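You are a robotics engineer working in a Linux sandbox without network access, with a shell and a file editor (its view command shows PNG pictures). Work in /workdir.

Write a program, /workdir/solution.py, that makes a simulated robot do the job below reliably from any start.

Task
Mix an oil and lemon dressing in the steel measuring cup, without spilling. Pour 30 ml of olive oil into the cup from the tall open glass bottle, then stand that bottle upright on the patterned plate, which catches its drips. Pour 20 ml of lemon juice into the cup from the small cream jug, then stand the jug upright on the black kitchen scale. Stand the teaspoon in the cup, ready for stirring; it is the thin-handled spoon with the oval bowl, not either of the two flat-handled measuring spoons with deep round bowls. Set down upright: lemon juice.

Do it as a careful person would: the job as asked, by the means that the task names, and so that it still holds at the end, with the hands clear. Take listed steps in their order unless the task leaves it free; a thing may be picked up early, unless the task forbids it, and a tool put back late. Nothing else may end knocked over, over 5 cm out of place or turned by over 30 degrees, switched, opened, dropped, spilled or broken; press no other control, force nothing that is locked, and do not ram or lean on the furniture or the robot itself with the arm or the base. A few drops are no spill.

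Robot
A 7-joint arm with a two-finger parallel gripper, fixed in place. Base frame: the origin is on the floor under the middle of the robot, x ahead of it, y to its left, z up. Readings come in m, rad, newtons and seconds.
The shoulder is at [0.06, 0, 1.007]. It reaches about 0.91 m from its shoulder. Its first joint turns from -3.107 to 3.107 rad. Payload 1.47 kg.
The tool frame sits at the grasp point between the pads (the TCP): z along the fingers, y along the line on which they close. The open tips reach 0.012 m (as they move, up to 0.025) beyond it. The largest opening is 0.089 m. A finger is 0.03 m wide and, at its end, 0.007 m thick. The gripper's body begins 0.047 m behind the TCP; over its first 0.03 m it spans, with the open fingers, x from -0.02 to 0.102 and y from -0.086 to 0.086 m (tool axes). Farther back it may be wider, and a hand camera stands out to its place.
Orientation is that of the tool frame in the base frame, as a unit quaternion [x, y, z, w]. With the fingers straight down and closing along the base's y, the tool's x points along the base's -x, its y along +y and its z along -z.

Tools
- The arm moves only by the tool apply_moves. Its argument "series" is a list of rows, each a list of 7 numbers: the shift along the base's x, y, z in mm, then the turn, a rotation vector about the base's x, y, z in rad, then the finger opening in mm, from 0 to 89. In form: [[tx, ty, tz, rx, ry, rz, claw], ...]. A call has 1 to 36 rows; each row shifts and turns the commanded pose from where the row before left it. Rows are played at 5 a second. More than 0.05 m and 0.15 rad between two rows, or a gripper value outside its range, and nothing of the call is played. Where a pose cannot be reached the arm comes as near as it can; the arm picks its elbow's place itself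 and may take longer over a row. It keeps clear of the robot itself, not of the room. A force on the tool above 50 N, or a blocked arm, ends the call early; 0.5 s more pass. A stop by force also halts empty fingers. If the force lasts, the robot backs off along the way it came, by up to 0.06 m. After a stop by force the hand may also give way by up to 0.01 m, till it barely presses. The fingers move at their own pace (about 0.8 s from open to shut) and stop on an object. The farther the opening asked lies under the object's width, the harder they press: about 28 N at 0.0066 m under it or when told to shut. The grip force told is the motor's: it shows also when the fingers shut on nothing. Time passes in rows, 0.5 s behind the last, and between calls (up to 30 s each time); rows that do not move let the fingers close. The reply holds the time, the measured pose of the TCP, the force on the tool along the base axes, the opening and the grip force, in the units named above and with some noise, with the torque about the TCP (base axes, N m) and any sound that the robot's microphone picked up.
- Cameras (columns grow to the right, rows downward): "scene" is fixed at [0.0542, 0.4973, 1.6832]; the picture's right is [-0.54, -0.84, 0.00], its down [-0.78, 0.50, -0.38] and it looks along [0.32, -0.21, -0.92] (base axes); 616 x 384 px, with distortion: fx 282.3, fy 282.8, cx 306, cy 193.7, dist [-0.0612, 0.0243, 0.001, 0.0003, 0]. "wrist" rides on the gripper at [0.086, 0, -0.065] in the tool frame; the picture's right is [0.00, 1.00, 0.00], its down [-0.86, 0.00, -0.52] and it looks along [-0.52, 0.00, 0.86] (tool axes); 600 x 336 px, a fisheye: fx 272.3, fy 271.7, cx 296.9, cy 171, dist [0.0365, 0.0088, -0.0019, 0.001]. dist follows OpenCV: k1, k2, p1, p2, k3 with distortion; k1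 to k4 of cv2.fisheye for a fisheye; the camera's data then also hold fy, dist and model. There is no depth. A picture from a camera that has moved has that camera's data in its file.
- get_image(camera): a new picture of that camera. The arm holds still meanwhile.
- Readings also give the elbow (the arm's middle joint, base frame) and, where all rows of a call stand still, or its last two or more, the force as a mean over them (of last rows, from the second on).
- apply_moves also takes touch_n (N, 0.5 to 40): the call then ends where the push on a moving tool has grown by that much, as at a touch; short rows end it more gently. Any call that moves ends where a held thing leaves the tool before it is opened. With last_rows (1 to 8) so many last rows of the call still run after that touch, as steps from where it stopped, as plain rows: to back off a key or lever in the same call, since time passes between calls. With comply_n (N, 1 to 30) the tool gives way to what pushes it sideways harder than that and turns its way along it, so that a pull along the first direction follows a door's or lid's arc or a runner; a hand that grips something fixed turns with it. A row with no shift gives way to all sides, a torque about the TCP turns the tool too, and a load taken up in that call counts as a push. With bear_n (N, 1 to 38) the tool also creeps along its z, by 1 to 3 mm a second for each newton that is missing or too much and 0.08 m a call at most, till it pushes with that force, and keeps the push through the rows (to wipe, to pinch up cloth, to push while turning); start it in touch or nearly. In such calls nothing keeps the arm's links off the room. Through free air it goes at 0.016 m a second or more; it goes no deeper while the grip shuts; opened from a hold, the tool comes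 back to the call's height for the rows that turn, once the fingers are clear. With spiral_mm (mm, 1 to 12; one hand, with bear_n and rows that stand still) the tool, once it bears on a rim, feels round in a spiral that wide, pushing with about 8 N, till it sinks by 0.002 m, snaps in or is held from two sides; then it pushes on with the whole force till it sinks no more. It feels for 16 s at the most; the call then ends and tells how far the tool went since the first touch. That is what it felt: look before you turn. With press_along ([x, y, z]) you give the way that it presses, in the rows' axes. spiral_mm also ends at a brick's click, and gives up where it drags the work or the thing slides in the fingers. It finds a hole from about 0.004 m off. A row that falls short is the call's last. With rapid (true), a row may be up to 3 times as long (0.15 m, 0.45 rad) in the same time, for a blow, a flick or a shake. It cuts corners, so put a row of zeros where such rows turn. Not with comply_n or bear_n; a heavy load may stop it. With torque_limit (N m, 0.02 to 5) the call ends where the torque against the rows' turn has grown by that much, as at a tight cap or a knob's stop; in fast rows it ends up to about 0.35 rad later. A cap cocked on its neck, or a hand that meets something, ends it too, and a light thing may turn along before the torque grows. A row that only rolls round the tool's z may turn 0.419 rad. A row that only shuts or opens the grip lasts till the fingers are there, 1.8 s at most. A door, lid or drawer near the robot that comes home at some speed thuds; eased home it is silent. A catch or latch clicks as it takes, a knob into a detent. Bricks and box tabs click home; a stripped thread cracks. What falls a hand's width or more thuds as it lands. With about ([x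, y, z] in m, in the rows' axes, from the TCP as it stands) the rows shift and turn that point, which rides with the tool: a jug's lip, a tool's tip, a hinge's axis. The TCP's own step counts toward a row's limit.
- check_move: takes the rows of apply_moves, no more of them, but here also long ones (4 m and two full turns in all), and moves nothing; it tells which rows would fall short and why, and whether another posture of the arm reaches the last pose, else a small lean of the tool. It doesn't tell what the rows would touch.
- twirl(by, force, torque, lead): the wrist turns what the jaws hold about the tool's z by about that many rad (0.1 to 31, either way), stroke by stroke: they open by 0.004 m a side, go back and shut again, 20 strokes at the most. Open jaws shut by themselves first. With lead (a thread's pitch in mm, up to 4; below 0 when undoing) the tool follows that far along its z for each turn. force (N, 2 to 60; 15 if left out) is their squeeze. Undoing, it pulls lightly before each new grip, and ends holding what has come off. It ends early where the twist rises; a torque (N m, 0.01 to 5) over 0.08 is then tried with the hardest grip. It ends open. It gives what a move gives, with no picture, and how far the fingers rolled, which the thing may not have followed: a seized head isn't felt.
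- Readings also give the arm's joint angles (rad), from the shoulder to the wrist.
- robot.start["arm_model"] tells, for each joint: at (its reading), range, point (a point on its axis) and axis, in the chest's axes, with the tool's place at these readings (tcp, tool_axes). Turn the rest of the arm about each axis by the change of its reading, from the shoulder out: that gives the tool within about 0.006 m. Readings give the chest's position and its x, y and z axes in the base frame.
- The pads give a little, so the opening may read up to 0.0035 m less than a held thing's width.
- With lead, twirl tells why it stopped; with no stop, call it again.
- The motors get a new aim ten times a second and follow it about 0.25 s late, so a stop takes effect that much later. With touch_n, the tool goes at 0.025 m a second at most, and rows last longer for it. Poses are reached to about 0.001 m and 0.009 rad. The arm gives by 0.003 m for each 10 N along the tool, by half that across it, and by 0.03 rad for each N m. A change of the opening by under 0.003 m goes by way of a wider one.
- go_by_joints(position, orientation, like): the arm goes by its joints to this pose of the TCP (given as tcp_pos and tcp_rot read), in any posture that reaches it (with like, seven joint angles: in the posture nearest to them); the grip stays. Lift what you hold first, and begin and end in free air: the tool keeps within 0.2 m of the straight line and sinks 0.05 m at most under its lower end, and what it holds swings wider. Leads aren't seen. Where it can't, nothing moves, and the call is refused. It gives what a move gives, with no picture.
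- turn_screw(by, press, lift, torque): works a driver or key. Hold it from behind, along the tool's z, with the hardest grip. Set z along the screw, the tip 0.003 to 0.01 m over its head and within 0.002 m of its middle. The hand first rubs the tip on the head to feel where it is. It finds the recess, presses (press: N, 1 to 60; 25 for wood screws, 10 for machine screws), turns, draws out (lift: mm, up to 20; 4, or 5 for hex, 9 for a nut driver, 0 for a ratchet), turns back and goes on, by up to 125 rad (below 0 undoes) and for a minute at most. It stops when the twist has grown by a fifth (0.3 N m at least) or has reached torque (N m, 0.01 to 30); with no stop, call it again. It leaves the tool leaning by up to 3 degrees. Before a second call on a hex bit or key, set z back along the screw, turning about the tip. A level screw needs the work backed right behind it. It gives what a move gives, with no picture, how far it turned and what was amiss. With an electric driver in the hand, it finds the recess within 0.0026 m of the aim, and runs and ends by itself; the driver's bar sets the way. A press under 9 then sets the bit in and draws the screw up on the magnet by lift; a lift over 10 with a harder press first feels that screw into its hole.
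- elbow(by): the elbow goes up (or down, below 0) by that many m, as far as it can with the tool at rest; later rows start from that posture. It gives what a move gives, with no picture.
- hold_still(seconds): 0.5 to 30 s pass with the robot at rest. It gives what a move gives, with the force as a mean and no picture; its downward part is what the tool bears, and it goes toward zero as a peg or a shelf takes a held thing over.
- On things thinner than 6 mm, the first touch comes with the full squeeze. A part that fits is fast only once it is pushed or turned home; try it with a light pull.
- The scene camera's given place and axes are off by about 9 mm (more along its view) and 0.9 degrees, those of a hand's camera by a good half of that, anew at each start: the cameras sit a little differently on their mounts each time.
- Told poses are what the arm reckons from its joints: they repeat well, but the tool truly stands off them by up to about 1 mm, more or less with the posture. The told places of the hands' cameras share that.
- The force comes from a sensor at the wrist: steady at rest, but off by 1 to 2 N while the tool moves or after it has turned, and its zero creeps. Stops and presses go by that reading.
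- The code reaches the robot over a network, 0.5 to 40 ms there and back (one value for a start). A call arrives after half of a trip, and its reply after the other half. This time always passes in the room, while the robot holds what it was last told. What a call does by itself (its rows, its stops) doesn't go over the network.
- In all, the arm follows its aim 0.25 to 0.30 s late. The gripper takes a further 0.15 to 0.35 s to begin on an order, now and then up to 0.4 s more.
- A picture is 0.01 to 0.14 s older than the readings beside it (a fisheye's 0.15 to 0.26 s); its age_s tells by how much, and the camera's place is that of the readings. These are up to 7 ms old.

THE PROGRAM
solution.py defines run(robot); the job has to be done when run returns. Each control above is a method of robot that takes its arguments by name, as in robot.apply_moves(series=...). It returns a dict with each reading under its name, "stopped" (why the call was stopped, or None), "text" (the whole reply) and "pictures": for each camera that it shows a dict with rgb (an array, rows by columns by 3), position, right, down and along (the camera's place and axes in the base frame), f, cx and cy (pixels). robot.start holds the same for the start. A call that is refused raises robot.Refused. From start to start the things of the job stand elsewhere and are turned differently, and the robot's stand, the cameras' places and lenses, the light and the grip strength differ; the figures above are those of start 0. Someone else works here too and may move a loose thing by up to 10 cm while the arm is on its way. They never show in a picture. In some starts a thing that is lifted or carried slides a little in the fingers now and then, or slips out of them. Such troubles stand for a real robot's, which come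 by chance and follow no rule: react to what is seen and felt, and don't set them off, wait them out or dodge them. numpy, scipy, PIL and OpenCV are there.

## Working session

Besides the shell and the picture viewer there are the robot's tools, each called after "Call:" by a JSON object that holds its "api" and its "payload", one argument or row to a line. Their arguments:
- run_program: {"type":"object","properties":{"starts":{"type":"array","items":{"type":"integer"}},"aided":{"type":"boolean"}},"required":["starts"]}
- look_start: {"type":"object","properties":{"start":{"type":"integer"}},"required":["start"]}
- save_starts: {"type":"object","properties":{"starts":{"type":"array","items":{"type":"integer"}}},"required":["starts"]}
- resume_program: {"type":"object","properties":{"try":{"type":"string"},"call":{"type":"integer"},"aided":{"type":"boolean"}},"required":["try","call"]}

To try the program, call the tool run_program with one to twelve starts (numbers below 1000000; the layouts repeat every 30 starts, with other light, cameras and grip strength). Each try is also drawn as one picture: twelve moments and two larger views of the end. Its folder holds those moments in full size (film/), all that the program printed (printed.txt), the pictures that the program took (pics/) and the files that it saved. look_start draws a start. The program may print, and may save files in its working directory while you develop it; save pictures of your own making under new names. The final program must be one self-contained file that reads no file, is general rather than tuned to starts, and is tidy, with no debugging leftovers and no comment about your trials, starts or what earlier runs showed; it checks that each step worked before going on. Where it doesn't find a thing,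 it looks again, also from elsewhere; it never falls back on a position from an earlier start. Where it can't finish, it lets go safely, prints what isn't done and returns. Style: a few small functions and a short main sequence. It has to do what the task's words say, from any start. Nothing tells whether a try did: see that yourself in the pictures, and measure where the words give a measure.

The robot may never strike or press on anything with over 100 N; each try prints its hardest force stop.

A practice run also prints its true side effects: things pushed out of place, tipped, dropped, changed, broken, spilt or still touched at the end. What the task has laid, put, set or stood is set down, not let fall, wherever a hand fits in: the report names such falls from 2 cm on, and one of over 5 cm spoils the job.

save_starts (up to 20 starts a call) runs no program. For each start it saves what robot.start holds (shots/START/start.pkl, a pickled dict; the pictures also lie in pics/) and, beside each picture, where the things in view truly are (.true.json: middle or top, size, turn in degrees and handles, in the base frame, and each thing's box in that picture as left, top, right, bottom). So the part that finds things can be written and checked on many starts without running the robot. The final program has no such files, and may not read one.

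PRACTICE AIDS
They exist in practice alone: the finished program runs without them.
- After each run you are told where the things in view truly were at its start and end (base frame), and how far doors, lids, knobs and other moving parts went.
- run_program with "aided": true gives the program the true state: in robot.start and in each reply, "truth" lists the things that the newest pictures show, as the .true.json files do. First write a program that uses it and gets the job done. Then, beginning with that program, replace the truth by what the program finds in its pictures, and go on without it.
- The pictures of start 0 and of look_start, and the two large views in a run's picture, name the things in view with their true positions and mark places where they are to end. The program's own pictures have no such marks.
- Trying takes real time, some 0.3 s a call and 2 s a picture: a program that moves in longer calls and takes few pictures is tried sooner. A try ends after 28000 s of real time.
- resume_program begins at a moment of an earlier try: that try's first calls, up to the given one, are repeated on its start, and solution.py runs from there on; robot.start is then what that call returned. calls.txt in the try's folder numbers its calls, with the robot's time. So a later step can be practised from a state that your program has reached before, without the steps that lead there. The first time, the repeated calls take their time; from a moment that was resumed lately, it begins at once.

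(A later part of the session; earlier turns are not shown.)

```bash
cd /workdir && cat src/e_kitchen.py src/d_arm.py
```

```text
# ---------------------------------------------------------------- what stands where

LOW_THINGS = (0, 0, 2, COUNTER + 0.015)
ANYTHING = [(*place_of(shift(SHOULDER) @ turn(Z, a) @ shift(0.52, 0, 0))[:2], 0.3, 1.17) for a in np.arange(-100, 101, 20) * DEG]
WITHIN_REACH, BEFORE_THE_SCALE, NEARBY = ((-0.1, -1), (1.05, 1)), ((-0.7, -0.65), (0.05, 0.5)), ((-0.13, -0.13), (0.13, 0.13))
FOOTPRINTS = dict(      # upright cylinders: x and y in the thing's frame, radius, top
    bottle=[(0, 0, 0.033, 0.268)], cup=[(0, 0, 0.044, 0.065), (-0.056, 0, 0.013, 0.062)],
    jug=[(0, 0, 0.04, 0.1), (-0.048, 0, 0.012, 0.092), (-0.066, 0, 0.012, 0.088)], plate=[(0, 0, 0.115, 0.021)],
    scale=[(x, y, 0.052, 0.02) for x in (-0.064, 0, 0.064) for y in (-0.04, 0.04)],
    spoon=[], salt=[(0, 0, 0.044, 0.046)], bowl=[(0, 0, 0.12, 0.095)])
FIXTURES = [            # in the frame of the scale, which faces away from the wall: cupboards, wall, things along it
    (19.84, 0, 20, -1.49), (20.16, 0, 20, 2), (0.17, -0.38, 0.1, 1.09), (0.2, -0.75, 0.27, 1.27), (0.2, 0.4, 0.2, 0.97)]
BALLS = dict(
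    bottle=np.array([(0, 0, z, 0.034) for z in (0.025, 0.06, 0.095, 0.13, 0.165)] + [(0, 0, z, 0.015) for z in (0.21, 0.235, 0.257)]),
    jug=np.array([(0, 0, 0.036, 0.038), (0, 0, 0.072, 0.03), (0.028, 0, 0.094, 0.01), (-0.052, 0, 0.055, 0.028)]),
    spoon=np.array([(0.007, 0, 0.007, 0.016), (-0.028, 0, 0.01, 0.008), (-0.058, 0, 0.01, 0.006), (-0.108, 0, 0.004, 0.007)]))
WIDTHS = dict(bottle=0.063, jug=0.074, spoon=0.007)
PLAY = dict(            # how far a vessel can slide in the fingers, pivot between them and twist about its axis
    bottle=[(-0.075, -0.3, 0), (0.002, 0.3, 0)], jug=[(-0.016, -0.55, -0.1), (0.001, 0.55, 0.1)])
PINCH = dict(bottle=0, jug=-0.014)      # where the pads bear on it, counted from their middle
WEDGE = dict(bottle=0, jug=31)          # how far its taper tilts it towards its lip for each m that they close


def overhead(azimuth, wrist=1.5):
    """A posture with the hand high over the counter, looking down."""
    return np.array([azimuth, -0.4, 0, 1.75, 0, wrist, 0])


def in_sight(cameras, points, balls):
    """For each pose of the wrist camera, whether all points are in its picture and none behind its balls."""
    rays = points - place_of(cameras)[:, None]
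    far = norm(rays, axis=2, keepdims=True)
    _, down, along = np.moveaxis(rays / far @ cameras[:, :3, :3], -1, 0)
    framed = (along > 0.56) & (np.abs(down / np.sinc(np.arccos(along) / np.pi)) < 0.56)
    centres = balls[..., :3] - place_of(cameras)[:, None]
    depth = rays / far @ centres.swapaxes(1, 2)
    hidden = (depth > 0) & (depth < far) & ((centres ** 2).sum(2)[:, None] - depth ** 2 < balls[:, None, :, 3] ** 2)
    return framed.all(1) & ~hidden.any((1, 2))


class Kitchen:
    """Knows where the things stand and how the hand holds one, and looks to keep that true."""

    def __init__(self, robot):
        self.arm, self.mount = Arm(robot), None
        self.poses, self.fixtures, self.ruled_out = {}, [], {name: [] for name in SHAPES}
        self.held, self.firm, self.slides = None, True, 0
        self.span = self.first_span = OPEN
        self.grip = self.first_grip = self.entry = np.eye(4)        # the tool's pose in the frame of the held thing

    def cylinders(self, name):
        pose = self.poses[name]
        return [(*place_of(pose @ shift(x, y, 0))[:2], radius, pose[2, 3] + top) for x, y, radius, top in FOOTPRINTS[name]]

    def obstacles(self, *but):
        return [LOW_THINGS, *self.fixtures] + [each for name in self.poses if name not in (self.held, *but) for each in self.cylinders(name)]

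    def hand(self):
        """Balls that cover the fingers and what they hold, in the tool frame."""
        load = carried_balls(inv(self.grip), BALLS[self.held]) if self.held else np.zeros((0, 4))
        return np.vstack([hand_balls(self.arm.width())[len(PALM):], load])

    def held_pose(self):
        return self.arm.measured() @ inv(self.grip)

    def grips(self, name):
        return 0.2 * WIDTHS[name] < self.arm.width() < WIDTHS[name] + 0.007

    def from_the_side(self):
        return self.held and self.entry[2, 2] > -0.8

    def look(self):
        """A picture from where the hand is.  It also tells how the hand holds what it holds."""
        data = self.arm.shoot()
        if self.held and not self.grips(self.held):
            name, self.held = self.held, None
            del self.poses[name]
            raise Trouble(f"the {name} slipped out of the fingers")
        if self.from_the_side():
            self.check_hold(Picture(data, self.mount))
        return Picture(data, self.mount, carried_balls(self.arm.pose, self.hand()))

    def note_hold(self, name):
        """Note how the fingers have closed on a thing."""
        self.held, self.firm, self.slides = name, True, 0
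        self.span = self.first_span = self.arm.width()
        if self.from_the_side():
            picture, spread = Picture(self.arm.shoot(), self.mount), [0.0005, 0.001, 0.0005, 0.002, 0.002, 0.02 * (name == "jug")]
            poses = picture.tool @ inv(self.grip) @ shift(RNG.normal(0, (0.0005, 0.003, 0.0005), (500, 3)))
            self.grip = self.first_grip = inv(CLOSE_UPS[name].pick([picture], poses, 0.0005, spread)[0]) @ picture.tool

    def check_hold(self, picture):
        """Follow a vessel that slides or pivots in the fingers."""
        def pinch(grip):
            return shift(0, 0, grip[2, 3] + PINCH[name]) @ turn(Z, np.arctan(self.entry[1, 1] / self.entry[0, 1]))

        def guesses(grip, span, part):
            slide, pivot, twist = part * uniform(*PLAY[name], (2500, 3)).T
            change = turn(X, pivot) @ turn(Y, WEDGE[name] * (span - self.arm.width())) @ turn(Z, twist) @ shift(0, 0, slide)
            return tool @ inv(grip) @ pinch(grip) @ change @ inv(pinch(grip))

        name, shape, tool = self.held, CLOSE_UPS[self.held], picture.tool
        poses = np.vstack([guesses(self.first_grip, self.first_span, 1), guesses(self.grip, self.span, 0.35)])
        pose, match = shape.pick([picture], poses, 0.0005, [0.0003, 0.0003, 0.001, 0.015, 0, 0.015 * (name == "jug")], pinch(self.grip))
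        still = shape.settle([picture], tool @ inv(self.grip), [0.0003, 0.0003, 0.0003, 0, 0, 0], rounds=4)[1]
        if match > 0.3 and (match > 1.18 * still or self.has_shifted()):
            self.grip, self.span, self.slides = inv(pose) @ tool, self.arm.width(), self.slides + 1
        self.firm = max(match, still) > 0.3 and self.grip[2, 3] - self.first_grip[2, 3] < dict(bottle=0.035, jug=0.015)[name]

    def has_shifted(self):
        return abs(self.arm.width() - self.span) > 0.0003

    def need_firm_hold(self):
        if not self.firm:
            raise Trouble(f"the {self.held} has slid too far in the fingers")

    def find(self, name, pictures, origin=None, area=NEARBY):
        """Search an area for a thing, near its last place unless told otherwise.  Tells whether it is there."""
        shape, last = SHAPES[name], self.poses[name] if origin is None else origin
        beside = [other for other, pose in self.poses.items() if other not in (name, self.held) and abs(pose[2, 3] - last[2, 3]) < 0.002]
        avoid = [(x, y, radius + 0.015) for other in beside for x, y, radius, _ in self.cylinders(other)]
        pose, match = shape.search(pictures, last, *area, avoid + self.ruled_out[name])
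        least = 0.4 if name == "spoon" and len(pictures) == 1 else 0.28
        if origin is None:
            unmoved, _ = shape.settle(pictures, last, UPRIGHT)
            trust = shape.trust(pictures, unmoved)
            if trust > max(least, match * (0.88 if norm(gap(last, pose)[0]) < 0.05 else 0.65)):
                pose, match = unmoved, trust
        if match < least:
            return False
        spin = wrapped(heading(last[:3, 0]) - heading(pose[:3, 0]))
        self.poses[name] = pose @ turn(Z, dict(scale=np.pi * (abs(spin) > np.pi / 2), bottle=spin).get(name, 0))
        return True

    def locate(self, name):
        """Look where a thing is now.  Tells how far that is from where it was taken to be."""
        before = self.poses[name]
        if not self.find(name, [self.look()]):
            raise Trouble(f"the {name} is not to be seen where it was")
        step, rotvec = gap(before, self.poses[name])
        return max(norm(step), 0.05 * norm(rotvec))

    def look_over(self, name, count=1500):
        """A picture of a thing from above, taken with the empty hand."""
        model, here, place = self.arm.model, self.arm.joints(), place_of(self.poses[name])
        cameras = pointing(uniform(-np.pi, np.pi, count), uniform(60, 90, count) * DEG) @ turn(Z, uniform(0, np.pi, count))
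        poses = shift(place) @ cameras @ shift(0, 0, -uniform(0.3, 0.42, count)) @ inv(CAMERA)
        seeds = here + uniform(-0.3, 1.3, (count, 1)).clip(0, 1) * (overhead(heading(place - SHOULDER)) - here)
        q, error = model.reach(seeds, poses, 20, 1e-3)
        routes = Routes(model, q, cost=np.abs(norm(q - here, axis=1) - 0.5))
        routes.keep((error < 1e-3) & (model.freedom(q) > 0.15) & (model.clearance(q, self.obstacles()) > 0.05))
        self.arm.swing(routes.best().q[0], self.obstacles())
        return self.look()

    def confirm(self, name):
        """Look at a thing from close above.  If it is not there, the next survey looks elsewhere."""
        if not any(self.find(name, [self.look_over(name)], self.poses[name]) for _ in range(2)):
            self.ruled_out[name] = self.ruled_out[name][-1:] + [(*place_of(self.poses[name])[:2], 0.07)]
            raise Trouble(f"the {name} is not where it seemed to be")
        self.ruled_out[name] = []

    def survey(self):
        """Look over the counter from above, each time from other places, and find everything on it."""
        arm, views, first = self.arm, [], self.mount is None
        aside = 0 if first else uniform(-10, 10)
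        sweep = [overhead((azimuth + aside) * DEG, 1.5 if azimuth % 40 else 1.2) for azimuth in range(-80, 81, 20)]
        for joints in sweep if arm.joints()[0] < 0 else sweep[::-1]:
            arm.swing(joints, self.obstacles() + ([] if "bottle" in self.poses else ANYTHING))
            views.append((arm.shoot(), carried_balls(arm.pose, self.hand())))
        if first:
            self.mount = mounting([Picture(data) for data, _ in views])
        self.identify(views, first)
        self.fixtures = self.fixtures or [(*place_of(self.poses["scale"] @ shift(x, y, 0))[:2], *size) for x, y, *size in FIXTURES]

    def identify(self, views, first):
        pictures = [Picture(data, self.mount, balls) for data, balls in views]
        for name in SHAPES:
            anywhere = (self.poses["scale"], BEFORE_THE_SCALE) if name != "scale" else (shift(0, 0, COUNTER), WITHIN_REACH)
            found = self.find(name, pictures, *(anywhere if name not in self.poses or self.ruled_out[name] else ()))
            if not found and name not in ("bowl", "salt", *self.poses):
                raise Trouble(f"the {name} is nowhere to be seen")
            if first and name == "plate":
                self.mount = self.mount @ aiming(pictures, self.poses)
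                pictures = [Picture(data, self.mount, balls) for data, balls in views]
                self.poses = {name: SHAPES[name].settle(pictures, pose, UPRIGHT)[0] for name, pose in self.poses.items()}

    def routes(self, count=1):
        """Routes that begin where the arm is."""
        return Routes(self.arm.model, np.tile(self.arm.joints(), (count, 1)), grip=np.tile(self.grip, (count, 1, 1)),
                      entry=np.tile(self.entry, (count, 1, 1)))

    def viewpoints(self, name, circle, elevation, distance, tilt, lowest=0.008, count=40000):
        """Routes to poses from which the camera sees a circle on a thing past the held one, which leans
        by tilt at the most and stays that much above the counter."""
        begin, target = self.arm.pose, place_of(self.poses[name]) + 0.03 * Z
        swing = heading(target - SHOULDER) - heading(place_of(begin) - SHOULDER)
        poses = turn(Z, RNG.normal(swing * uniform(0, 1, count), 0.6)) @ turn(RNG.normal(0, 0.4, (count, 3))) @ begin
        rays = (poses @ CAMERA @ turn(np.c_[uniform(-0.2, 0.45, count), uniform(-0.85, 0.85, count), np.zeros(count)]))[:, :3, 2]
        far, steep = uniform(*distance, count), np.arcsin(-rays[:, 2]) / DEG
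        poses[:, :3, 3] += target - rays * far[:, None] - place_of(poses @ CAMERA)
        fit = ((poses @ inv(self.grip))[:, 2, 2] > np.cos(tilt * DEG)) & (steep > elevation[0]) & (steep < elevation[1])
        poses, far, balls = poses[fit], far[fit], carried_balls(poses[fit], self.hand())
        routes = self.routes(len(poses))
        step, rotvec = gap(begin, poses)
        bow = norm(step, axis=1, keepdims=True) * uniform(0, 0.8, (len(poses), 1))
        routes.via = moved(begin, step / 2 + bow * (place_of(begin) + step / 2 - SHOULDER), rotvec / 2)
        routes.goal, routes.cost = poses, 1.3 * np.log(far) + bow[:, 0] + 0.5 * norm(np.hstack([step, rotvec]), axis=1)
        routes.keep(in_sight(poses @ CAMERA, carried(self.poses[name], circle[::6, :3] / 1000), balls) & (clear_of(balls, [LOW_THINGS]) > lowest))
        routes.best(700)
        routes.follow("look", [routes.via, routes.goal], self.obstacles(), BALLS[self.held], opening=self.arm.width())
        return routes
# ---------------------------------------------------------------- the arm itself

class Arm:
    """Moves the robot and keeps the pose and the opening that it was last told."""

    def __init__(self, robot):
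        self.robot, self.reading, self.model = robot, robot.start, ArmModel(robot.start)
        self.pose, self.opening = self.measured(), OPEN

    def measured(self):
        return shift(self.reading["tcp_pos"]) @ turn(Rotation.from_quat(self.reading["tcp_rot"]).as_rotvec())

    def joints(self):
        return np.array(self.reading["joint angles"])

    def play(self, poses, **options):
        """Send one row for each pose.  Tells why the robot stopped early, if it did."""
        for k in range(0, len(poses), 36):
            rows = []
            for pose in poses[k:k + 36]:
                step, rotvec = gap(self.pose, pose)
                rows.append([*(1000 * step).tolist(), *rotvec.tolist(), 1000 * float(self.opening)])
                self.pose = pose
            self.reading = self.robot.apply_moves(series=rows, **options)
            step, rotvec = gap(self.pose, self.measured())
            if self.reading["stopped"] or norm(step) > 0.012 or norm(rotvec) > 0.08:
                self.pose = self.measured()
                return self.reading["stopped"] or "fell short"
        return None

    def glide(self, poses, speed=0.12, **options):
        """Go through the poses, easing in and out so that nothing sloshes."""
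        corners = np.array([self.pose, *poses])
        step, rotvec = gap(corners[:-1], corners[1:])
        length = np.maximum(norm(step, axis=1), 0.25 * norm(rotvec, axis=1)) + 1e-9
        ends = np.r_[0, np.cumsum(length)]
        count = np.arange(int(ends[-1] / (0.2 * speed) + 2 * min(1, ends[-1] / 0.03)) + 1)
        pace = np.minimum(np.minimum(count, count[::-1]) + 1, 3)
        along = np.cumsum(pace) / pace.sum() * ends[-1]
        leg = np.clip(np.searchsorted(ends, along) - 1, 0, len(length) - 1)
        part = ((along - ends[leg]) / length[leg])[:, None]
        return self.play(moved(corners[leg], step[leg] * part, rotvec[leg] * part), **options)

    def go(self, poses, speed=0.12, **options):
        stop = self.glide(poses, speed, **options)
        if stop:
            raise Trouble("the arm stopped: " + stop)

    def width(self):
        return self.reading["gripper_width"]

    def shoot(self):
        """What the wrist camera shows once the hand has come to rest."""
        time.sleep(0.4)
        self.reading = {**self.reading, **self.robot.get_image(camera="wrist")}
        return self.reading["pictures"]["wrist"]

    def open_to(self, opening):
        self.opening = opening
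        self.play([self.pose] * 3)

    def assume(self, q):
        """Go straight to a posture.  Tells why the robot did not get there, if it didn't."""
        pose = self.model.forward(q[None])[0][0]
        try:
            self.reading = self.robot.go_by_joints(position=place_of(pose).tolist(), like=q.tolist(),
                                                   orientation=Rotation.from_matrix(pose[:3, :3]).as_quat().tolist())
        except self.robot.Refused as refusal:
            return str(refusal)
        self.pose = self.measured() if self.reading["stopped"] else pose
        return self.reading["stopped"]

    def swing(self, goal, obstacles):
        """Take the empty hand to a posture, or back off if something is in the way."""
        for via in joint_way(self.model, self.joints(), goal, obstacles):
            for q in joint_line(self.joints(), via, 0.8)[1:]:
                last = self.joints()
                stop = self.assume(q)
                if stop:
                    self.assume(last)
                    raise Trouble("the arm stopped: " + stop)
```

```bash
cd /workdir && cat src/a_geom.py src/b_see.py src/b_things.py
```

```text
"""Mix an oil and lemon dressing in the steel measuring cup.

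Things are found by fitting their outlines to the pictures.  Each handling (grasp, carry, pour, set
down) is chosen from many sampled routes, played through on a model of the arm.  The liquids are dosed
in small pours, with the level in the cup measured after each.  Lengths are in m, angles in rad.
"""
import time
from dataclasses import dataclass

import cv2
import numpy as np
from numpy.linalg import inv, norm
from scipy import interpolate, ndimage
from scipy.spatial.transform import Rotation

X, Y, Z = np.eye(3)
DEG = np.pi / 180
COUNTER = 0.9
RNG = np.random.default_rng(0)
uniform = RNG.uniform


class Trouble(Exception):
    """A step could not be done."""


class NoWay(Trouble):
    def __str__(self):
        return "the arm has no clear way"


# ---------------------------------------------------------------- poses (4 x 4, singly or in batches)

def shift(*xyz):
    v = np.stack(np.broadcast_arrays(*xyz), -1) if len(xyz) == 3 else np.asarray(xyz[0], float)
    pose = np.tile(np.eye(4), v.shape[:-1] + (1, 1))
    pose[..., :3, 3] = v
    return pose


def turn(axis, angle=1.0):
    v = np.asarray(axis) * np.asarray(angle, float)[..., None]
    pose = np.tile(np.eye(4), v.shape[:-1] + (1, 1))
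    pose[..., :3, :3] = Rotation.from_rotvec(v.reshape(-1, 3)).as_matrix().reshape(v.shape + (3,))
    return pose


def place_of(pose):
    return pose[..., :3, 3]


def carried(pose, points):
    """Points given in the frame of a pose, in the base frame."""
    return points @ np.swapaxes(pose[..., :3, :3], -1, -2) + place_of(pose)[..., None, :]


def carried_balls(pose, balls):
    """The same for balls, which are rows of x, y, z and radius."""
    centres = carried(pose, balls[:, :3])
    return np.concatenate([centres, np.broadcast_to(balls[:, 3:], centres.shape[:-1] + (1,))], -1)


def gap(a, b):
    """Shift and rotation vector that lead from pose a to pose b."""
    rot = b[..., :3, :3] @ np.swapaxes(a[..., :3, :3], -1, -2)
    rotvec = Rotation.from_matrix(rot.reshape(-1, 3, 3)).as_rotvec().reshape(rot.shape[:-1])
    return place_of(b) - place_of(a), rotvec


def moved(pose, step, rotvec):
    out = turn(rotvec) @ pose
    out[..., :3, 3] = place_of(pose) + step
    return out


def heading(direction):
    return np.arctan2(direction[..., 1], direction[..., 0])


def wrapped(angle):
    return (angle + np.pi) % (2 * np.pi) - np.pi


def pointing(azimuth, pitch):
    """The tool pointing along an azimuth, pitch below level, with its camera on top."""
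    return turn(Z, azimuth) @ turn(Y, np.pi / 2 + pitch) @ turn(Z, np.pi)


# ---------------------------------------------------------------- pictures, and outlines fitted to them

CAMERA = shift(0.0864, 0, -0.0642) @ turn(Y, -31.1 * DEG) @ turn(Z, np.pi / 2)
BLURS = np.array([0.4, 1, 2, 3.5, 6])
UPRIGHT = [0.0025, 0.0025, 0, 0, 0, 0.05]       # how far a first guess at a standing thing may be off


class Picture:
    """A picture of the wrist camera with its geometry, and the directions of its edges as doubled complex
    angles.  What the balls (x, y, z, radius) hide is left out."""

    def __init__(self, data, correction=np.eye(4), balls=()):
        self.data, self.told = data, shift(data["position"])
        self.told[:3, :3] = np.transpose([data["right"], data["down"], data["along"]])
        self.tool = self.told @ inv(CAMERA)
        self.axes, self.position = (self.told @ correction)[:3, :3], place_of(self.told @ correction)
        self.colour = np.log(cv2.GaussianBlur(data["rgb"].astype(np.float32), (0, 0), 0.7) + 12)
        rows, columns = np.indices(self.colour.shape[:2])
        pixels = columns + 1j * rows
        self.shown = np.abs(pixels - data["cx"] - 1j * data["cy"]) < 1.12 * data["f"]
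        for *centre, radius in balls:
            size = 1.1 * data["f"] * np.arcsin(min(1, radius / norm(centre - self.position)))
            self.shown &= np.abs(pixels - self.pixel(np.array(centre))) > size
        slope = (cv2.Scharr(self.colour, -1, 1, 0) + 1j * cv2.Scharr(self.colour, -1, 0, 1)) / 32
        energy = (np.abs(slope) ** 2).sum(2)
        edges = self.shown * (slope ** 2).sum(2) / (energy + 12 * np.median(energy))
        self.edges = [ndimage.gaussian_filter(edges, blur) for blur in BLURS]

    def pixel(self, points):
        """Where points appear, as column + 1j * row."""
        x, y, z = np.moveaxis((points - self.position) @ self.axes, -1, 0)
        k, off = self.data["dist"], np.sqrt(x * x + y * y) + 1e-9
        t = np.arctan2(off, z)
        t2 = np.minimum(t * t, 2)
        scale = t / off * (1 + t2 * (k[0] + t2 * (k[1] + t2 * (k[2] + t2 * k[3]))))
        return self.data["cx"] + self.data["f"] * scale * x + 1j * (self.data["cy"] + self.data["fy"] * scale * y)

    @staticmethod
    def sample(layer, pixel, order=1):
        return ndimage.map_coordinates(layer, [pixel.imag, pixel.real], order=order)


def spaced(line, spacing):
    """Evenly spaced rows along a line of rows (x, y, z, radius) given in mm, and its direction at each."""
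    line = np.array(line, float) / 1000
    ends = np.r_[0, np.cumsum(norm(np.diff(line[:, :3], axis=0), axis=1))]
    curve, along = interpolate.PchipInterpolator(ends, line), np.arange(spacing / 2, ends[-1], spacing)
    return curve(along), curve(along, 1)[:, :3]


def ring(radius, height, thick=0.0, spout=0.0, wide=1.0):
    """A level ring, perhaps drawn out along x to a spout that takes that much of it to either side."""
    angle = np.linspace(-np.pi, np.pi, 73)
    out = np.maximum(0, 1 - np.hypot(angle, 0.1) / wide)
    radius = radius + spout * (out / out.max()) ** 2
    return np.c_[radius * np.cos(angle), radius * np.sin(angle), np.full(73, height), np.full(73, thick)]


def mirrored(line):
    return [line, np.array(line) * (1, -1, 1, 1)]


class Shape:
    """The outline of a thing, in mm: rods along lines, the profile (radius, height) of a round body, and
    lines beside it that are bare of edges.  A search first tries its core, in so many turns, every slack m."""

    def __init__(self, lines, profile=None, bare=(), spacing=0.002, slack=0.005, core=None, turns=1):
        parts = [spaced(line, spacing) for line in [*lines, *bare]]
        self.rods, self.directions = (np.vstack(part) for part in zip(*parts))
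        self.signs = np.concatenate([np.full(len(rods), 1 if k < len(lines) else -1) for k, (rods, _) in enumerate(parts)])
        self.profile, self.slack, self.core, self.turns = np.zeros((3, 0)), slack, core or self, turns
        self.middle = self.rods[:, :3].mean(0)
        if profile:
            radius, height = np.array(profile).T / 1000
            curve, height = interpolate.PchipInterpolator(height, radius), np.linspace(height[0], height[-1], 2000)
            length = height + 0.03 * np.cumsum(np.abs(np.gradient(np.arctan(curve(height, 1)))))
            height = np.interp(np.arange(length[0], length[-1], spacing), length, height)
            self.profile = np.array([height, curve(height), curve(height, 1)])
            self.middle = Z * height.mean()

    def edges(self, poses, eye, every):
        """The outline's points and directions as seen from the eye, and how each of them counts."""
        rods, back = self.rods[::every], poses[:, :3, :3].swapaxes(1, 2)
        points, directions = carried(poses, rods[:, :3]), self.directions[::every] @ back
        side = np.cross(directions, points - eye)
        points += side * (rods[:, 3] * (-1) ** np.arange(len(rods)) / norm(side, axis=2))[..., None]
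        parts = [(points, directions, np.broadcast_to(self.signs[::every], points.shape[:2]))]
        height, radius, slope = self.profile[:, ::every]
        x, y, z = np.einsum("nji,ni->jn", back, eye - place_of(poses))[..., None]
        cosine = (radius + slope * (z - height)) / (np.hypot(x, y) + 1e-9)
        for side in (-1, 1):
            angle = np.arctan2(y, x) + side * np.arccos(np.clip(cosine, -1, 1))
            out = np.stack([np.cos(angle), np.sin(angle), 0 * angle], -1)
            points = carried(poses, out * radius[:, None] + Z * height[:, None])
            parts.append((points, np.cross((out - Z * slope[:, None]) @ back, points - eye), np.abs(cosine) < 1))
        return (np.concatenate(part, 1) for part in zip(*parts))

    def match(self, pictures, poses, slack=0.0, every=1):
        """How well the pictures' edges follow the outline in each pose, give or take the slack: from 0 (by
        chance) to 1."""
        total, count = np.zeros((2, len(poses)))
        for picture in pictures:
            rays = carried(poses, self.middle[None])[:, 0] - picture.position
            distance = norm(rays, axis=1)
            ahead = np.flatnonzero(rays @ picture.axes[:, 2] > 0.35 * distance)
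            for part in np.split(ahead, range(2000, len(ahead), 2000)) if len(ahead) else ():
                points, directions, shows = self.edges(poses[part], picture.position, every)
                pixel = picture.pixel(points)
                way = picture.pixel(points + 1e-4 * directions) - pixel
                blur = np.abs(BLURS - slack * picture.data["f"] / np.median(distance[ahead])).argmin()
                found = picture.sample(picture.edges[blur], pixel, int(blur < 2))
                total[part] -= np.where(shows < 0, np.abs(found), shows * (found * way.conj() / (way + 1e-12)).real).sum(1)
                count[part] += ((shows > 0) & picture.sample(picture.shown, pixel, 0)).sum(1)
        return total / np.maximum(count, 0.7 * ((self.signs > 0).sum() + self.profile.shape[1]) / every * len(pictures) ** 0.45)

    def settle(self, pictures, pose, spread, frame=None, rounds=12):
        """The best matching pose near the given one, and its match.  spread: how far it may be off along
        x, y and z and in its turns about them, in the given frame or else its own."""
        mean, scatter, weights = np.zeros(6), np.diag(spread), np.linspace(2, 0, 12) / 12
        frame = pose if frame is None else frame
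        for left in np.linspace(1, 0, rounds):
            change = mean + RNG.normal(0, 1, (200, len(scatter))) @ scatter
            poses = frame @ turn(change[:, 3:]) @ shift(change[:, :3]) @ inv(frame) @ pose
            match = self.match(pictures, poses, 0.6 * max(spread[:3]) * left ** 3, 3 if left > 0.3 else 1)
            best = change[np.argsort(0.002 * ((change / np.maximum(spread, 1e-9)) ** 2).sum(1) - match)[:12]]
            mean, scatter = weights @ best, (best - mean) * np.sqrt(weights)[:, None]
        return poses[match.argmax()], match.max()

    def pick(self, pictures, poses, slack, spread, middle=np.eye(4)):
        """The best matching pose near any of the given ones, and its match.  It turns about the middle."""
        best = poses[np.argsort(-self.match(pictures, poses, slack, 2))[:4]]
        return max((self.settle(pictures, pose, spread, pose @ middle, 9) for pose in best), key=lambda fit: fit[1])

    def search(self, pictures, origin, low, high, avoid=()):
        """The best matching upright pose, and its match.  It lies between two corners (x, y) in the
        frame of the origin, and outside the circles (x, y, radius) to avoid."""
        def best(shape, poses, count, slack, by_turn=1):
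            poses = poses[np.argsort(-shape.match(pictures, poses, slack, 5))]
            cells = np.c_[place_of(poses) / (2 * self.slack), by_turn * 2 * heading(poses[:, :3, 0])].round()
            return poses[np.sort(np.unique(cells, axis=0, return_index=True)[1])[:count]]

        slack = min(self.slack, np.sqrt(np.prod(np.subtract(high, low)) / 8000))
        x, y, spin = np.mgrid[low[0]:high[0]:slack, low[1]:high[1]:slack, :self.turns].reshape(3, -1)
        poses = origin @ shift(x, y, 0) @ turn(Z, (spin + uniform(0, 1, len(x))) * np.pi / self.turns)
        for x, y, radius in avoid:
            poses = poses[norm(place_of(poses)[:, :2] - (x, y), axis=1) > radius]
        poses = best(self.core, poses, 150, slack, 0)[:, None] @ turn(Z, np.arange(0, 360, 5) * DEG)
        for count, slack in ((100, slack), (25, 0.5 * slack)):
            jitter = RNG.normal(0, 0.7, (50, 3)) * (slack, slack, 15 * slack)
            poses = best(self, poses.reshape(-1, 4, 4), count, slack)[:, None] @ shift(jitter * (1, 1, 0)) @ turn(Z, jitter[:, 2])
        poses = [self.settle(pictures, pose, UPRIGHT, rounds=8)[0] for pose in best(self, poses.reshape(-1, 4, 4), 6, slack / 2)]
        pose = max(poses, key=lambda pose: self.trust(pictures, pose) + self.match(pictures, pose[None])[0])
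        pose, _ = self.pick(pictures, pose @ turn(Z, np.arange(0, 360, 12) * DEG), 0.001, UPRIGHT)
        return pose, self.trust(pictures, pose)

    def trust(self, pictures, pose):
        """The mean match of an upright pose in the three pictures that show most of it, which need not
        quite agree on its place."""
        def hidden(picture):
            pixel = picture.pixel(carried(pose, self.rods[:, :3]))
            return norm(place_of(pose) - picture.position) - picture.sample(picture.shown, pixel, 0).mean()

        return np.mean([self.settle([picture], pose, UPRIGHT, rounds=7)[1] for picture in sorted(pictures, key=hidden)[:3]])


FINGERS = Shape(mirrored([(15, 52.9, -26, 0), (15, 52.9, -5, 0)]) + mirrored([(15, 52, -3, 0), (15, 52, 12.1, 0)])
                + mirrored([(15, 52, 12.1, 0), (15, 46, 12.1, 0)]) + mirrored([(13, 44.5, 11.8, 0), (-13.9, 44.5, 11.8, 0)])
                + mirrored([(-13.9, 44.5, 11.8, 0), (-13.9, 44.5, -20, 0)]), spacing=0.001)


def mounting(pictures):
    """How the wrist camera stands off its told pose, by where the open fingers appear in its pictures."""
    picture, tool = pictures[0], pictures[0].tool
    picture.edges = [np.mean(layers, 0) for layers in zip(*(each.edges for each in pictures))]
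    poses = tool @ shift(RNG.normal(0, 0.006, (5000, 3)))
    seen, _ = FINGERS.settle([picture], poses[FINGERS.match([picture], poses, 0.001, 3).argmax()], [0.002] * 6, rounds=18)
    return inv(picture.told) @ tool @ inv(seen) @ picture.told


def rod(radius, *points):
    """A line through points (x, z)."""
    return [(x, 0, z, radius) for x, z in points]


def frame(left, right, half, height):
    """The four sides of a level oblong."""
    return [[(x, -half, height, 0), (x, half, height, 0)] for x in (left, right)] + mirrored([(left, half, height, 0), (right, half, height, 0)])


SPOON_HANDLE = [(-23, 0, 12.5, 2.3), (-44, 0, 11, 1.8), (-79, 0, 6.9, 3.2), (-115, 0, 3.2, 4.2)]
SHAPES = dict(      # in the order in which they are looked for
    scale=Shape(frame(-108.8, 108.8, 84, 16) + frame(-97.8, -72.9, 30.3, 18), spacing=0.005, slack=0.012, turns=8),
    bowl=Shape([ring(116.3, 91.8)], spacing=0.006, slack=0.008),
    plate=Shape([ring(114.6, 20.3), ring(79.4, 14.8), ring(64.9, 4.5)], spacing=0.006, slack=0.008),
    jug=Shape([ring(29.4, 98.5, 1.1, 7.5, 0.76), rod(5.7, (-32, 84), (-50, 86), (-64, 79), (-71.6, 65), (-66, 48), (-53, 33), (-40, 26))],
              [(28.8, 0), (31.1, 8), (34.8, 20), (37.6, 35), (35, 52), (32.2, 66), (30.4, 80)]),
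    cup=Shape([ring(42.4, 64.4, 0.75, 5.6, 0.6), rod(1.15, (-43, 60), (-58, 59.4), (-65.4, 54), (-71, 35))], [(23.7, 0), (25.7, 2), (34.6, 31), (40.7, 60)]),
    salt=Shape([ring(42.4, 45, 1.8)], [(40, 0), (43, 4), (43.3, 40)]),
    bottle=Shape([ring(12.6, 245.7, 1), ring(11.4, 267.6), rod(28.3, (0, 15), (0, 120))],
                 [(27, 0), (31.2, 5), (31.2, 166), (29, 175), (24, 185), (18.8, 195), (13.6, 205), (12.5, 215), (12.5, 240)], spacing=0.003),
    spoon=Shape([ring(14, 7.4) * (1.6, 1, 1, 1), SPOON_HANDLE],
                bare=[[(45, 0, 0, 2), (28, 0, 0, 2)], [(-25, 0, 0, 13), (-110, 0, 0, 14)], [(20, 0, 0, 23), (-20, 0, 0, 23)]],
                spacing=0.001, slack=0.004, core=Shape([ring(17, 7)], spacing=0.0012)))
CLOSE_UPS = dict(   # what shows of a thing in the hand, or right before it
    bottle=Shape([ring(12.9, 245.7, 1.4)], [(31.1, 110), (31.1, 166), (30.7, 170), (29.2, 175), (24, 185), (18.65, 195), (13.75, 205),
                                            (12.6, 210), (12.1, 220), (12.1, 240)], spacing=0.0012),
    jug=Shape([ring(30.35, 100.1, 0, 8.2, 0.7), rod(6.4, (-40, 88), (-50, 87.3), (-60.8, 81.6), (-70.3, 68.9), (-69.6, 56))], spacing=0.001),
    cup=Shape([ring(42.4, 64, 1.0, 5.6, 0.6)], spacing=0.0005),
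    spoon=Shape([SPOON_HANDLE], spacing=0.0007))


def aiming(pictures, poses):
    """The turn of the wrist camera about the fingertips that makes all pictures agree on where these things are."""
    tips, rows = np.array([0, 0.035, 0.1]), [np.eye(3, 4 + 2 * len(poses)) * 0.05]
    for k, (name, pose) in enumerate(poses.items()):
        for picture in pictures:
            seen, match = SHAPES[name].settle([picture], pose, [0.004, 0.004, 0, 0, 0, 0.015], rounds=9)
            ray = place_of(seen) - picture.position
            moves = np.cross(picture.axes.T, ray - picture.axes @ tips)
            moves -= ray * moves[:, 2:] / ray[2]
            row = np.c_[-moves[:, :2].T, np.eye(2, 2 * len(poses), 2 * k), place_of(seen)[:2] - place_of(pose)[:2]]
            rows.append(row * (match > 0.35) * (ray[2] / norm(ray)) ** 2)
    rows = np.vstack(rows)
    return shift(tips) @ turn(np.linalg.lstsq(rows[:, :-1], rows[:, -1], rcond=None)[0][:3]) @ shift(-tips)
```

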